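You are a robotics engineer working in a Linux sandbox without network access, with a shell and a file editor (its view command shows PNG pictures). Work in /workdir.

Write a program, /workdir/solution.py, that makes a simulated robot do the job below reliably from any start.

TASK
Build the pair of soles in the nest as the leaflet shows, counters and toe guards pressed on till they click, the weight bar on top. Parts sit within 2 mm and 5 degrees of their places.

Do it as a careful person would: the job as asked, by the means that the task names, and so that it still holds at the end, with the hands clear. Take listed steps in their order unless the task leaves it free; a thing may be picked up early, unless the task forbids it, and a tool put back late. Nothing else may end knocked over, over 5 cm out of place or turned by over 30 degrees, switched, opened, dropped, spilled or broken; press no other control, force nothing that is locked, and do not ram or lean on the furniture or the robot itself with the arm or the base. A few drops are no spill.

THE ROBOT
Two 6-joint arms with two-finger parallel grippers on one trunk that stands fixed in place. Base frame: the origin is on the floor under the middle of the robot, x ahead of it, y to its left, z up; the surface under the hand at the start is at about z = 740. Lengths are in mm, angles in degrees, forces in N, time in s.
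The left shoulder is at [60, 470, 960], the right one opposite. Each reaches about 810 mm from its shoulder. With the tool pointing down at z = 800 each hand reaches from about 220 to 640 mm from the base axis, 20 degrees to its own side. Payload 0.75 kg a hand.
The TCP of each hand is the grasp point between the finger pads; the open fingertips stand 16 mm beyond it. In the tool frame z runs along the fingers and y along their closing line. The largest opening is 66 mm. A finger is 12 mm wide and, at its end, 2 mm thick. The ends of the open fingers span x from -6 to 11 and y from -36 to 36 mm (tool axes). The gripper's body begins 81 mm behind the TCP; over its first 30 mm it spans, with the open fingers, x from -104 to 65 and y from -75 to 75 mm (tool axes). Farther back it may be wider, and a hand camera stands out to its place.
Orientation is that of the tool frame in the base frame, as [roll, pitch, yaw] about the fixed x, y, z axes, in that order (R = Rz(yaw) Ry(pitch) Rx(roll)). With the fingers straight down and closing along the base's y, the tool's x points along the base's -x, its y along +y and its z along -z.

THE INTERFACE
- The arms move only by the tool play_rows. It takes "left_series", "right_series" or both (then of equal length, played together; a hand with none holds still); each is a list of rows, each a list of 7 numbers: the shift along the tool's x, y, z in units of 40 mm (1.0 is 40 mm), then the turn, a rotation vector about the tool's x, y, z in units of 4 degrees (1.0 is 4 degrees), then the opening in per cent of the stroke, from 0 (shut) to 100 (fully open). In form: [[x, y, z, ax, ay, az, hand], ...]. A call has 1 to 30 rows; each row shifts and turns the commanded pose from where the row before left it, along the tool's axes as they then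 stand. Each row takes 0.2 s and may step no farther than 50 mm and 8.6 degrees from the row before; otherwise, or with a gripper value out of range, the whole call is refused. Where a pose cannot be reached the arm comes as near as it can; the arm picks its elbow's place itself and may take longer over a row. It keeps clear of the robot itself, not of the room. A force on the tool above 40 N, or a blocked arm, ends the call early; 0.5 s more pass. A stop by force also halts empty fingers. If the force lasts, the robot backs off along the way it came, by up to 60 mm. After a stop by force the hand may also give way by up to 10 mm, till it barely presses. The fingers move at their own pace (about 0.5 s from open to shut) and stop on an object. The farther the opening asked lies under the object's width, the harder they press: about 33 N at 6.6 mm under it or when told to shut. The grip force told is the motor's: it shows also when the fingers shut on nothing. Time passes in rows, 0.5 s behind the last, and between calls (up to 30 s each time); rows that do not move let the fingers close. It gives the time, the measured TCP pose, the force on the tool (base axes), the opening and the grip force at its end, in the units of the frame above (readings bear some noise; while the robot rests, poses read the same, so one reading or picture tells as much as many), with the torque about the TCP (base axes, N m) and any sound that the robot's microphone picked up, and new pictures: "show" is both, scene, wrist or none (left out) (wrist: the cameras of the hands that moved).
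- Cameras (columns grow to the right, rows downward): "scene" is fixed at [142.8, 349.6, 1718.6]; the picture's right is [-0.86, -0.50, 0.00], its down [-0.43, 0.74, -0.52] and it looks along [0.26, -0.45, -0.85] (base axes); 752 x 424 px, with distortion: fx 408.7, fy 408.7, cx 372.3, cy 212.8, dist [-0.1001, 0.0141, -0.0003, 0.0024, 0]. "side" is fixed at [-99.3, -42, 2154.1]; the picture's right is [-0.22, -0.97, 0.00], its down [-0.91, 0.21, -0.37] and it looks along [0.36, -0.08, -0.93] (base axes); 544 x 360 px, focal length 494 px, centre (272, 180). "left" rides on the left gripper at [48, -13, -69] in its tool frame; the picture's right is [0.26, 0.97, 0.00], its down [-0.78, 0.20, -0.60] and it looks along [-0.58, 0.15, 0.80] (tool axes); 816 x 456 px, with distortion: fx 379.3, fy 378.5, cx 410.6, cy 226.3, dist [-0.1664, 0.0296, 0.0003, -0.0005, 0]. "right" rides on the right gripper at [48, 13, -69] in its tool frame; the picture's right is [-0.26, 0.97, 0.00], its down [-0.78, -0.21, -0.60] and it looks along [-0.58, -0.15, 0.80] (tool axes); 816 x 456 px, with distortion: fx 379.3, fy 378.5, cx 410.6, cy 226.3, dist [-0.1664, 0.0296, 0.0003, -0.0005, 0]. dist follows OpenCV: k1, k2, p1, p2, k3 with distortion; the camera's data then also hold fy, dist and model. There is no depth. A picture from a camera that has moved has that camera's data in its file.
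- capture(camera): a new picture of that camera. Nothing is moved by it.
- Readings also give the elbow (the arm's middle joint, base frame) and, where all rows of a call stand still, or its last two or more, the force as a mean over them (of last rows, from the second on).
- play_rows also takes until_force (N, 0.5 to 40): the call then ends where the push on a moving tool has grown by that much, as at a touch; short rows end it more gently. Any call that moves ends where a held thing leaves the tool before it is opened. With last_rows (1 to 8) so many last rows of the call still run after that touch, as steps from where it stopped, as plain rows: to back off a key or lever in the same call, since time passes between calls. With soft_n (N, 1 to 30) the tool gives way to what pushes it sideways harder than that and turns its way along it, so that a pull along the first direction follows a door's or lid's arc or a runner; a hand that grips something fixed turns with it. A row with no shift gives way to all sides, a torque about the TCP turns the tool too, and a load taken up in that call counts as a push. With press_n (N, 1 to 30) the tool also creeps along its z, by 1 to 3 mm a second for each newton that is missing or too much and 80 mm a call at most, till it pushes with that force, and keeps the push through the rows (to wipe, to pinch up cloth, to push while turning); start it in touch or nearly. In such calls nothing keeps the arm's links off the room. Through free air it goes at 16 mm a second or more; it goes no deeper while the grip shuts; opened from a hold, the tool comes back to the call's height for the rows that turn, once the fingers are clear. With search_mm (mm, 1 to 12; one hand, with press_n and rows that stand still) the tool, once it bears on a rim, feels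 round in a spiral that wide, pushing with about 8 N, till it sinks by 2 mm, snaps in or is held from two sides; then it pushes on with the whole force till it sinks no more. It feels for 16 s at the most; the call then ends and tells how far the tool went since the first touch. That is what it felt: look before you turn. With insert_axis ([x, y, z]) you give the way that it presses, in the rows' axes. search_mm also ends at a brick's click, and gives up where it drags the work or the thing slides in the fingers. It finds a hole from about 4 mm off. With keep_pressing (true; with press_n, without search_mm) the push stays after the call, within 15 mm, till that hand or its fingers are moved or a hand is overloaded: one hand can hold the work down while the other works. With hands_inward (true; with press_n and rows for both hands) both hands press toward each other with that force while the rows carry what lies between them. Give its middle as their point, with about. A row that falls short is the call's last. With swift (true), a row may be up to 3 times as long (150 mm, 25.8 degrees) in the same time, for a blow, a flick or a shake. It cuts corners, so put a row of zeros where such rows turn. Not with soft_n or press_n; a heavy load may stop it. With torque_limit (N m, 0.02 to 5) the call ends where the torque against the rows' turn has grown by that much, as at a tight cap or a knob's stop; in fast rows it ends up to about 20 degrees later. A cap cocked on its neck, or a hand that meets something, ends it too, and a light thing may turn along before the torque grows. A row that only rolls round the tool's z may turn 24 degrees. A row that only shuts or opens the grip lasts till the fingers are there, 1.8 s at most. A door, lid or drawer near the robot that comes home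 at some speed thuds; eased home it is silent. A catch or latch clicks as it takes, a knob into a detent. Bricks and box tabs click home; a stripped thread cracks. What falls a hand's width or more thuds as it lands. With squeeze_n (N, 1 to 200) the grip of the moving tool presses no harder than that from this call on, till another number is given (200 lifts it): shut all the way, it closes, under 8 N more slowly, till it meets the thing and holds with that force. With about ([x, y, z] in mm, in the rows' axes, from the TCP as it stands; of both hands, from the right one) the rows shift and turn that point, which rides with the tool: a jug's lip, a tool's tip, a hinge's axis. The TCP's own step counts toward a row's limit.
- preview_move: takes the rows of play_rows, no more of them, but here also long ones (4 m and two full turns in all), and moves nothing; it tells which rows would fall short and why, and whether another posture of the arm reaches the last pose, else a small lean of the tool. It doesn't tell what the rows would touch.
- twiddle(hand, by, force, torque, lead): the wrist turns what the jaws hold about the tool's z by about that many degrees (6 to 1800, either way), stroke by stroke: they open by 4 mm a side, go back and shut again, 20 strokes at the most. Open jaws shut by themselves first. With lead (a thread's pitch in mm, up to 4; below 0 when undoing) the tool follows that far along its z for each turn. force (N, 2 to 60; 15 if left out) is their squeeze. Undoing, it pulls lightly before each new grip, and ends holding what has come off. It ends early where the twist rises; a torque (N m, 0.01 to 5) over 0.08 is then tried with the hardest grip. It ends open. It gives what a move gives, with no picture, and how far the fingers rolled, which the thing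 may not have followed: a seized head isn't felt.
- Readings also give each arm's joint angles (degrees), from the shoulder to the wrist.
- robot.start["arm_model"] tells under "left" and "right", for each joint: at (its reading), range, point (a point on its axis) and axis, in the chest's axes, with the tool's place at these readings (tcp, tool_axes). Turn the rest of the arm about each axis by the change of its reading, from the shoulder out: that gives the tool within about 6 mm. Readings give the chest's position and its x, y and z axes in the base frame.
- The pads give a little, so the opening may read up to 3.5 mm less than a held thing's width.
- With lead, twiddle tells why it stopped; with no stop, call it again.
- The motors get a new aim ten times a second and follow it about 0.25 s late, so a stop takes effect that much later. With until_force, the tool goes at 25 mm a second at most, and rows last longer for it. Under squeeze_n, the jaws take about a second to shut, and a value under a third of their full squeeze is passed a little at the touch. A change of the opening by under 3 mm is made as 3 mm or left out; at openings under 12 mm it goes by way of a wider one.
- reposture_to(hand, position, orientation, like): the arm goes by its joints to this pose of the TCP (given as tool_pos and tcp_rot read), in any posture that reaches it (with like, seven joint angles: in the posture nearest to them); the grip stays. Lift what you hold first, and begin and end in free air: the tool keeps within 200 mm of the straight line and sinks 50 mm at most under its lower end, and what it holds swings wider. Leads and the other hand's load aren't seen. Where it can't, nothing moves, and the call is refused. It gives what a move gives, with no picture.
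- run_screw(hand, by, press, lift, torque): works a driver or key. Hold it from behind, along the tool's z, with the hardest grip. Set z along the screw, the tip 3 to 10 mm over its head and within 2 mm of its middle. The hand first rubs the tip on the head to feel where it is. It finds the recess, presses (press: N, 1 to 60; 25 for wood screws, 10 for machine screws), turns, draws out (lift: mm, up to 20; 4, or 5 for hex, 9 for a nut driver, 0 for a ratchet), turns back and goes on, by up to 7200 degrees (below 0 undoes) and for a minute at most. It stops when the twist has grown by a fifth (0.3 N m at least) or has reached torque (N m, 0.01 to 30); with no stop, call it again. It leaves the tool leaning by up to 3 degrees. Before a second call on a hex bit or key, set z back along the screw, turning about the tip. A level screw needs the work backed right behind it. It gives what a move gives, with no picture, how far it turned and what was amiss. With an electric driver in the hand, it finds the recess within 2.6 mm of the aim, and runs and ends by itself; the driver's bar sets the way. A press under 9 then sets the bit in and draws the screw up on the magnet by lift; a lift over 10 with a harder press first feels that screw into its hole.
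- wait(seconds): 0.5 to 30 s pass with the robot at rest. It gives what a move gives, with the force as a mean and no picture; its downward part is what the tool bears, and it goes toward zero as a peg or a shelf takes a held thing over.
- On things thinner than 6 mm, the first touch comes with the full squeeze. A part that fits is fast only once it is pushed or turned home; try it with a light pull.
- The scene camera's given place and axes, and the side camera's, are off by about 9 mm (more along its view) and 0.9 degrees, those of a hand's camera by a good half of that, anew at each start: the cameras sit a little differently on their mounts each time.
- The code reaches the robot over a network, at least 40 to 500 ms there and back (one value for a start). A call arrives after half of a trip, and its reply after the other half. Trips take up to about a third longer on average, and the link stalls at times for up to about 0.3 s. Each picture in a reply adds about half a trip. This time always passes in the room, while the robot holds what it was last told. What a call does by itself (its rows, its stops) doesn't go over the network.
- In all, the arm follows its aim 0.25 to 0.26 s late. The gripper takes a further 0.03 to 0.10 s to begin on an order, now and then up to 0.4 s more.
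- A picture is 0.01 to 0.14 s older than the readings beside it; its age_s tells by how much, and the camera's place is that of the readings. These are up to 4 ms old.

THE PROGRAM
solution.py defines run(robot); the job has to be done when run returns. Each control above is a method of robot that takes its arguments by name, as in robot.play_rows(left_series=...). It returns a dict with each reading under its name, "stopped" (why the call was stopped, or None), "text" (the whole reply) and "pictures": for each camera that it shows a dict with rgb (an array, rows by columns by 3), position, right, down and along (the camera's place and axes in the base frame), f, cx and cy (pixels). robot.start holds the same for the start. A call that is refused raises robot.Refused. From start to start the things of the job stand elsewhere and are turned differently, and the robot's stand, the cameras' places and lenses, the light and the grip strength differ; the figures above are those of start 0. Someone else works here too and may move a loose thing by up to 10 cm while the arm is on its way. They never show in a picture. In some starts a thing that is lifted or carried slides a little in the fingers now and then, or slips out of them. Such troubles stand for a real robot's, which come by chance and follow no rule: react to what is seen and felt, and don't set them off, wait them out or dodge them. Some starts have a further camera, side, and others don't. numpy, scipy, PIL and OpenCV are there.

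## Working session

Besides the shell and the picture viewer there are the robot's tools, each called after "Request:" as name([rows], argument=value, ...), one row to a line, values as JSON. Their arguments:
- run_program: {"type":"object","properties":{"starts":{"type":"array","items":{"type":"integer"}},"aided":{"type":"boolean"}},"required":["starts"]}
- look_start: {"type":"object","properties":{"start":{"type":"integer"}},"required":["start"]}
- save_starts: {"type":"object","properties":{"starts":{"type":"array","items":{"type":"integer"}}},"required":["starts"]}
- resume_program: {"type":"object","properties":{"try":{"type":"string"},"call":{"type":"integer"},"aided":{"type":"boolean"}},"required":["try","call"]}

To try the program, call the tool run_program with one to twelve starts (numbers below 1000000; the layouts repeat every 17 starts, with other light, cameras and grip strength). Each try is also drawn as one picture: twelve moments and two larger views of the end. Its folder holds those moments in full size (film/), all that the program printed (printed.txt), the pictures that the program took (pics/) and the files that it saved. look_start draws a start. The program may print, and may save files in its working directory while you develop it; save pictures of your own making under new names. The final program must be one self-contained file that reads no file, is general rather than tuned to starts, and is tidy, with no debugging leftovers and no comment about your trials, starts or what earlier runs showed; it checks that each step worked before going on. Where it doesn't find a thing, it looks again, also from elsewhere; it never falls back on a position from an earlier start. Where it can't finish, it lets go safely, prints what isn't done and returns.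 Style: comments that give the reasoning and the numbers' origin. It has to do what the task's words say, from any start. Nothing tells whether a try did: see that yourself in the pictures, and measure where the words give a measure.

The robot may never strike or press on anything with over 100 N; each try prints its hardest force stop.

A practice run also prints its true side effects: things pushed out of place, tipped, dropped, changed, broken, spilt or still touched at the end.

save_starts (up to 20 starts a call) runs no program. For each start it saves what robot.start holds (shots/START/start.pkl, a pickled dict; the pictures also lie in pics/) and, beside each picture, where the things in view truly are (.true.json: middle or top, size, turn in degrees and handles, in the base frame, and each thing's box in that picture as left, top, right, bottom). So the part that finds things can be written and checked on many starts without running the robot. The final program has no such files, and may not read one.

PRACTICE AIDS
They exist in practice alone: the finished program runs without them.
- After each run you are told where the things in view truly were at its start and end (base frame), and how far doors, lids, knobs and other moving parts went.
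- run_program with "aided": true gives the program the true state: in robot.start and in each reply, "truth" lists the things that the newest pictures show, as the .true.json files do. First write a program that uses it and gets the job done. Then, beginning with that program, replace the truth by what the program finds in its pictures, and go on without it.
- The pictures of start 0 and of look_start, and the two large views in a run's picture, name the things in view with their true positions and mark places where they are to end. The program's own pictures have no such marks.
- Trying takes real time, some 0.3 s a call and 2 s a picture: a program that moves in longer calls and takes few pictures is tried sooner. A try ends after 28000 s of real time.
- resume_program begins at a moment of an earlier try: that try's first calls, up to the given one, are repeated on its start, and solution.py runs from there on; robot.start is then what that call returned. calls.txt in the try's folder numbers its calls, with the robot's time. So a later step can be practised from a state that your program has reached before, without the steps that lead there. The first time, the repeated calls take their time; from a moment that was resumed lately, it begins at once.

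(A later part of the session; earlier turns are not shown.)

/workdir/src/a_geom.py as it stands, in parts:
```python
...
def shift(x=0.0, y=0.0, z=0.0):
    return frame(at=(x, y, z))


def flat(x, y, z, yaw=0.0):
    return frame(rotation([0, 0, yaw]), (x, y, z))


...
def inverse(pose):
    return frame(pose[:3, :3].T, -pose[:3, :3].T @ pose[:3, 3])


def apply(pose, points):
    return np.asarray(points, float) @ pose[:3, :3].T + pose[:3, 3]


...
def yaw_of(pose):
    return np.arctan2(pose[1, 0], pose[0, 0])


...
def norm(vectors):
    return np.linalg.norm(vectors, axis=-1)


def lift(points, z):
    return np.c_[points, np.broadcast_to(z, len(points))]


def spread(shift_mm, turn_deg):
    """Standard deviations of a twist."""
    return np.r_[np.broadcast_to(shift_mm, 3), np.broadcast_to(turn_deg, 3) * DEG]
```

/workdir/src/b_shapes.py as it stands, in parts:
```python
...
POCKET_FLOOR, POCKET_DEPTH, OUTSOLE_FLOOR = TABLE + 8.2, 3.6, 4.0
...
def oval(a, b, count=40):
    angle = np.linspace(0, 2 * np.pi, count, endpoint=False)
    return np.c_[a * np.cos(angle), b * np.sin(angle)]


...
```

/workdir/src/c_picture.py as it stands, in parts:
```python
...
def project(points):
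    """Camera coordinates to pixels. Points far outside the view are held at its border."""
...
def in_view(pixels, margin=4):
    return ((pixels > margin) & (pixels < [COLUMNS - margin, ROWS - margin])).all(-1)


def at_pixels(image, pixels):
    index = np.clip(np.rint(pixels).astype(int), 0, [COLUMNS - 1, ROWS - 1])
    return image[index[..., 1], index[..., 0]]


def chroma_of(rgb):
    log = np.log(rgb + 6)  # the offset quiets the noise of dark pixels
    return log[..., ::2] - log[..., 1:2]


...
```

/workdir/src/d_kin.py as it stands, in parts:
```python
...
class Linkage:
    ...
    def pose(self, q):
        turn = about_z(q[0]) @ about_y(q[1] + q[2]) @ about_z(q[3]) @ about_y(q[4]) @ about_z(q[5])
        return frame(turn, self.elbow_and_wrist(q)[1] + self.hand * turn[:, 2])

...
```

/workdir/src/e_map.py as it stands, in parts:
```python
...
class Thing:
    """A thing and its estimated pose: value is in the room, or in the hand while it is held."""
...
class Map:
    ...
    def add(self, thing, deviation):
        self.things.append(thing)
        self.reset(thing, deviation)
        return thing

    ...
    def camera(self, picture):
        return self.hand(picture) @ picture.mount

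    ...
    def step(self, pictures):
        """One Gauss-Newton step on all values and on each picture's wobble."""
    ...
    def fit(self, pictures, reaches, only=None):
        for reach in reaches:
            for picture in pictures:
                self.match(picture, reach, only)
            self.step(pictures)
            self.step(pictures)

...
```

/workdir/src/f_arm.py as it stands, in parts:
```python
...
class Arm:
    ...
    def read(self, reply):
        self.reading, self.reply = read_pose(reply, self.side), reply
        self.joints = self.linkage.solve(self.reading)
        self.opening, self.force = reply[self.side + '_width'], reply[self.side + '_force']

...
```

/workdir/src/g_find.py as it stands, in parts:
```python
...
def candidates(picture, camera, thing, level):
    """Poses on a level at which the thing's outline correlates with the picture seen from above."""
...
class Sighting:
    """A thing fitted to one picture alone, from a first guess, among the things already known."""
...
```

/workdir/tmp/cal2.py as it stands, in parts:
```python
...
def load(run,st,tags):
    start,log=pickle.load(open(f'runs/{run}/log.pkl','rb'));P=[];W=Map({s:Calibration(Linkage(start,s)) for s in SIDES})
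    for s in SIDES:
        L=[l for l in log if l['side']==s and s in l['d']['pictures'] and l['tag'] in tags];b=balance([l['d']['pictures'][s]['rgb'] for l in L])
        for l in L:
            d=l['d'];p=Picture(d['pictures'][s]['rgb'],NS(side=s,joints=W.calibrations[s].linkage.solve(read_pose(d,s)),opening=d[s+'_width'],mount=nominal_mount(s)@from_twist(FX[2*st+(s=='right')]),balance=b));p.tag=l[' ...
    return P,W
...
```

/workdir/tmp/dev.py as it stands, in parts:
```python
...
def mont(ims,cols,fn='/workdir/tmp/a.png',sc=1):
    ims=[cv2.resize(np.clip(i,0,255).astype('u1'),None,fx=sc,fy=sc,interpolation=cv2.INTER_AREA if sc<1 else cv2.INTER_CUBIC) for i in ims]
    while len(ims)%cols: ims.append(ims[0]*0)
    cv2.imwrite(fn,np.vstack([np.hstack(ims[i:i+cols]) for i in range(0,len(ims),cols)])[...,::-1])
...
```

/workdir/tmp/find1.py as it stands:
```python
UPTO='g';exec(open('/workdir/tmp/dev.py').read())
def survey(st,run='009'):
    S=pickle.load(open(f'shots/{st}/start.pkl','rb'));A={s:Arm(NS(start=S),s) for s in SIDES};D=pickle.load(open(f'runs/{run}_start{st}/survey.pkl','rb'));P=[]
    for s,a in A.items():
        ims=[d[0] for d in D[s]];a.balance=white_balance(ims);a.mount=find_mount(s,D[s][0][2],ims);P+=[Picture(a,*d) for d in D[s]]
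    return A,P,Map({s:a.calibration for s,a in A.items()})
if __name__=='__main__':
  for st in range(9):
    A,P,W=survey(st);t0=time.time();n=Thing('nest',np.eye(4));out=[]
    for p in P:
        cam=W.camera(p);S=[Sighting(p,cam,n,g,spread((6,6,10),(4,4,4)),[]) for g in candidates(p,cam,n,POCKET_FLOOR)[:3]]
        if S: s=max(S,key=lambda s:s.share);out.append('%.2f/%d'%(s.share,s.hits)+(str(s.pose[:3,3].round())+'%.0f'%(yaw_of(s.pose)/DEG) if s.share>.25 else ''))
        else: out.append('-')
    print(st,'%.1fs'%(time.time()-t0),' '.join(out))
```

```bash
cd /workdir; cat > tmp/b1.py <<'E'
UPTO='e';exec(open('/workdir/tmp/dev.py').read())
L=pickle.load(open('tmp/cal6.pkl','rb'));R=[]
for l in L:
    q=apply(inverse(l['cam']),(411,-46,753));u=project(q)
    if in_view(u,40) and norm(q)<330:
        im=cv2.getRectSubPix(l['rgb'],(150,150),tuple(u)).astype('f4');R.append((im/255)**.6*300)
R=R[:10]
exec(open('/workdir/tmp/find1.py').read().split('if __name__')[0])
for st,pt in ((0,(449,-81,754)),(8,(358,63,754))):
    A,P,W=survey(st);k=0
    for p in P:
        q=apply(inverse(W.camera(p)),pt);u=project(q)
        if in_view(u,20) and norm(q)<380 and at_pixels(p.fingers,u)==0 and k<5: k+=1;R.append((cv2.getRectSubPix(p.image,(150,150),tuple(u))/255)**.6*300)
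mont(R,5,sc=1.9)
E
python tmp/b1.py
```

```text
(no output)
```

View /workdir/tmp/a.png

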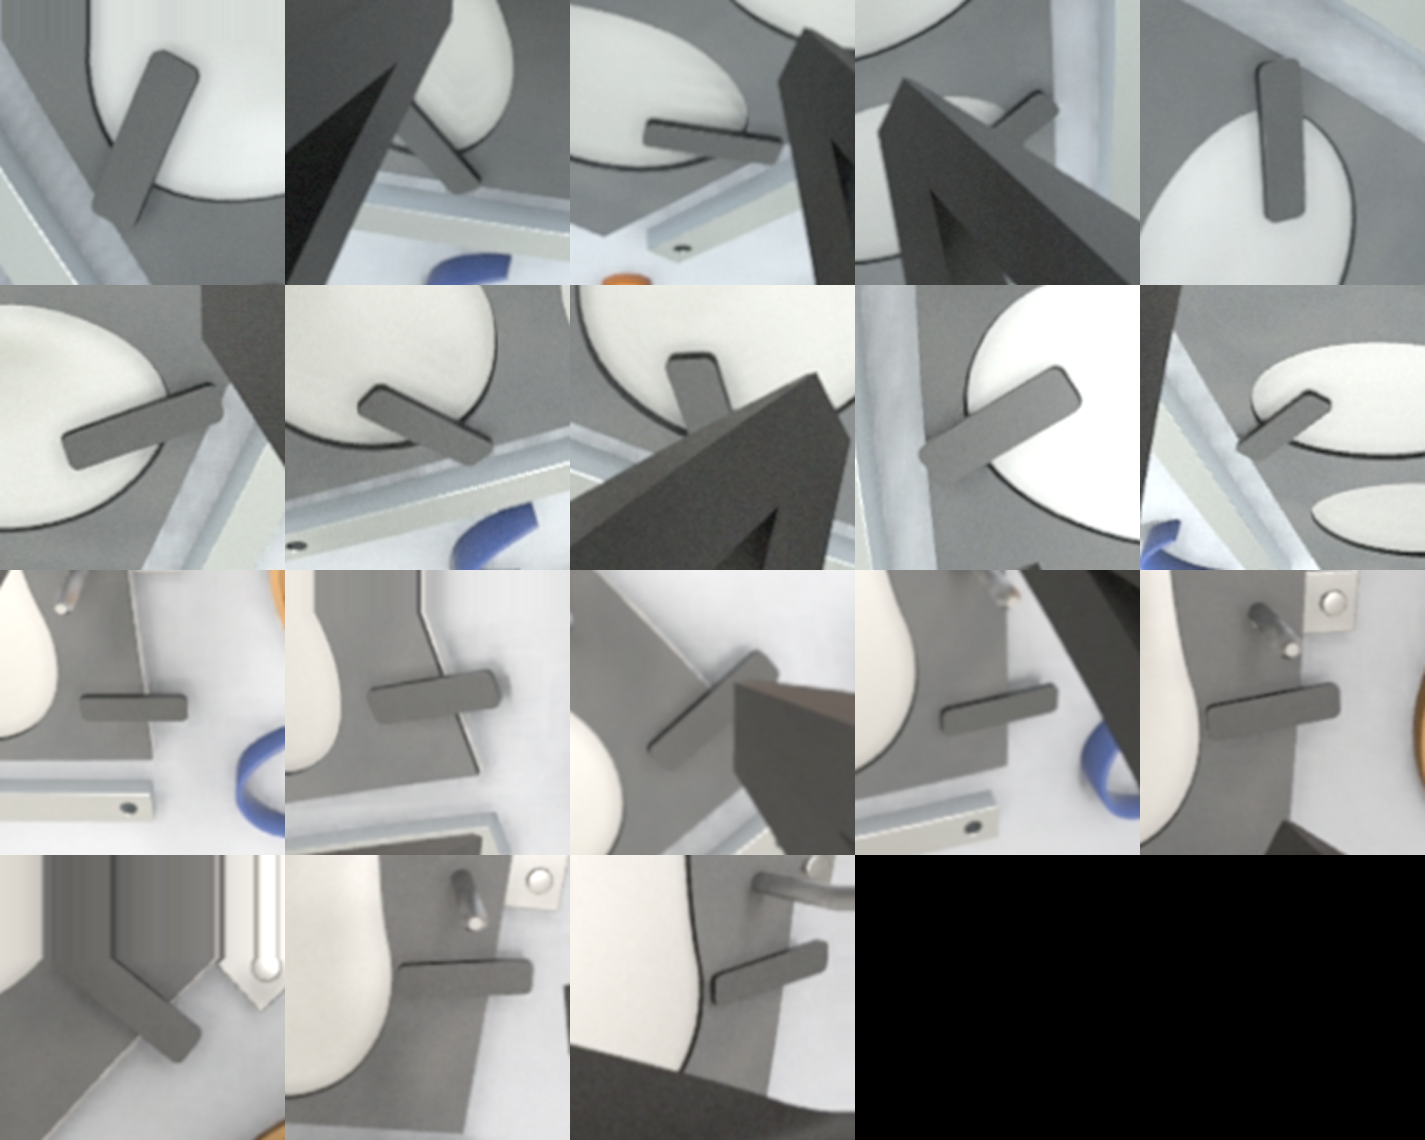

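```bash
cd /workdir; cat > tmp/leaf.py <<'E'
exec(open('/workdir/tmp/find1.py').read().split('if __name__')[0])
R=[]
for st in range(9):
    A,P,W=survey(st);n=Thing('nest',np.eye(4));S=[]
    for p in P[:3]+P[9:12]:
        cam=W.camera(p);S+=[s for s in [Sighting(p,cam,n,g,spread((6,6,10),(4,4,4)),[]) for g in candidates(p,cam,n,POCKET_FLOOR)[:1]] if s.share>.45]
    b=max(S,key=lambda s:s.hits);n=W.add(Thing('nest',flat(*b.pose[:2,3],POCKET_FLOOR,yaw_of(b.pose))),spread((50,50,.3),(.02,.02,20)))
    for s in S: s.picture.found[n]=s.edges
    for _ in range(6): W.step(P)
    W.fit(P,(6,3));C=np.array([[258,160,-8],[258,-270,-8],[258+162,-270,241],[258+162,160,241],[258,160,-8]])
    Q=apply(n.pose,np.vstack([np.linspace(a,b,40) for a,b in zip(C,C[1:])]))
    p=max(P,key=lambda p:(lambda u:(in_view(u)&(at_pixels(p.fingers,u)==0))[:40].sum())(project(apply(inverse(W.camera(p)),Q))))
    im=np.clip(p.image,0,255).astype('u1')
    for u in project(apply(inverse(W.camera(p)),Q)): cv2.circle(im,tuple(u.astype(int)),2,(255,0,0),-1)
    R.append(im[::-1,::-1])
mont(R,3,sc=.6)
E
python tmp/leaf.py
```

```text
(no output)
```

View /workdir/tmp/a.png

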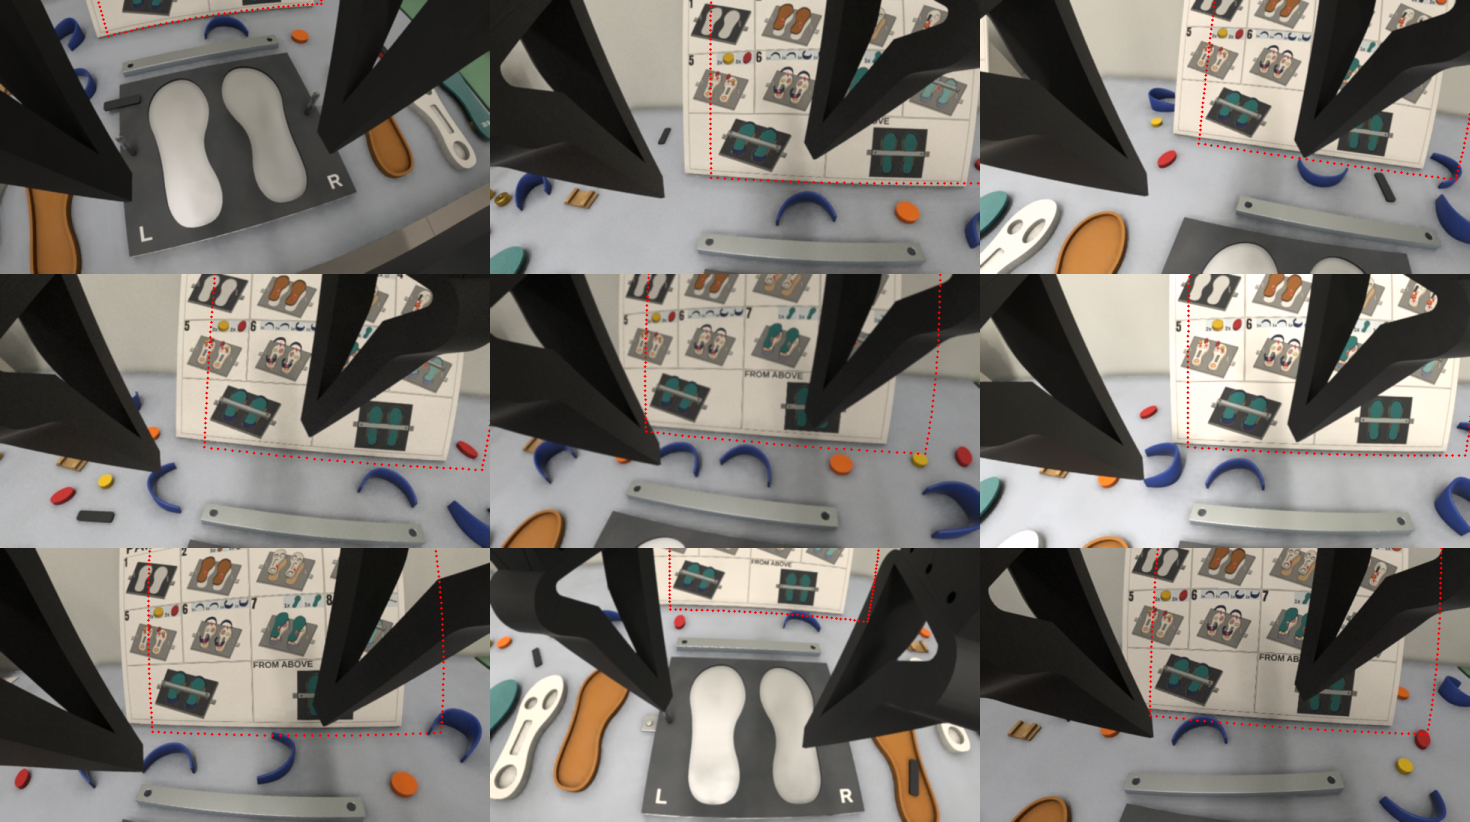

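```bash
cd /workdir; cat > tmp/leaf.py <<'E'
exec(open('/workdir/tmp/find1.py').read().split('if __name__')[0])
from scipy.optimize import minimize
R=[]
for st in range(9):
    A,P,W=survey(st);n=Thing('nest',np.eye(4));S=[]
    for p in P[:3]+P[9:12]:
        cam=W.camera(p);S+=[s for s in [Sighting(p,cam,n,g,spread((6,6,10),(4,4,4)),[]) for g in candidates(p,cam,n,POCKET_FLOOR)[:1]] if s.share>.45]
    b=max(S,key=lambda s:s.hits);n=W.add(Thing('nest',flat(*b.pose[:2,3],POCKET_FLOOR,yaw_of(b.pose))),spread((50,50,.3),(.02,.02,20)))
    for s in S: s.picture.found[n]=s.edges
    for _ in range(6): W.step(P)
    W.fit(P,(6,3));C=[inverse(W.camera(p))@n.pose@shift(z=-8.2) for p in P];cue=[np.clip(chroma_of(p.image)@[1,-1],0,.2) for p in P]
    def con(pts,d):
        s=0
        for p,c,w in zip(P,C,cue):
            a,b=project(apply(c,pts+d)),project(apply(c,pts-d));ok=in_view(a)&in_view(b)&(at_pixels(p.fingers,a)==0)&(at_pixels(p.fingers,b)==0);s+=((at_pixels(w,a)-at_pixels(w,b))*ok).sum()
        return s
    xs=np.arange(200,340,2.);x0=xs[np.argmax([con(np.c_[np.full(30,x),np.linspace(-130,130,30),np.zeros(30)],[6,0,0]) for x in xs])];o=[]
    for sg in (1,-1):
        h=np.linspace(5,150,30);G=[(y,l) for y in np.arange(120,300,3.) for l in (.2,.3,.4,.5,.65,.8)]
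        o.append(G[np.argmax([con(np.c_[x0+l*h,np.full(30,sg*y),h],[0,-5*sg,0]) for y,l in G])])
    print(st,n.pose[:2,3],x0,np.array(o).ravel())
E
python tmp/leaf.py
```

```text
0 [ 371.18 -205.08] 252.0 [180.     0.65 249.     0.5 ]
1 [ 322.8  -104.09] 256.0 [207.    0.8 225.    0.5]
2 [ 367.29 -104.71] 272.0 [216.     0.65 213.     0.5 ]
3 [ 319.47 -106.21] 272.0 [216.     0.65 216.     0.65]
4 [319.14  -2.89] 272.0 [210.     0.4  216.     0.65]
5 [ 322.9  -106.97] 266.0 [189.    0.8 240.    0.5]
6 [328.11  -3.48] 272.0 [210.     0.4  216.     0.65]
7 [373.72 -54.98] 272.0 [210.     0.4  216.     0.65]
8 [316.31 -56.4 ] 272.0 [213.     0.5  216.     0.65]
```

```bash
cd /workdir; cat > tmp/pin.py <<'E'
UPTO='e';exec(open('/workdir/tmp/dev.py').read())
R=[]
for st,n in ((12,(370,45)),(7,(370,-55))):
  L=pickle.load(open(f'tmp/cal{st}.pkl','rb'))
  for y in (112,-112):
    k=0
    for l in L:
        N=inverse(l['cam'])@flat(*n,748.2);q=apply(N,(0,y,25));u=project(q).round()
        if in_view(u,45) and norm(q)<230 and k<4 and l['rgb'][int(u[1]),int(u[0])].max()>45:
            k+=1;im=cv2.resize(((cv2.getRectSubPix(l['rgb'],(121,121),tuple(u))/255)**.6*255).astype('u1'),None,fx=3,fy=3,interpolation=cv2.INTER_CUBIC)
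            for z in (3.6,40,50):
                for a in project(apply(N,lift(oval(3.5,3.5,12)+[0,y],z))): cv2.circle(im,tuple(np.rint((a-u+60.5)*3-.5).astype(int)),1,(255,0,0),-1)
            R.append(im)
mont(R[:12],4)
E
python tmp/pin.py
```

```text
(no output)
```

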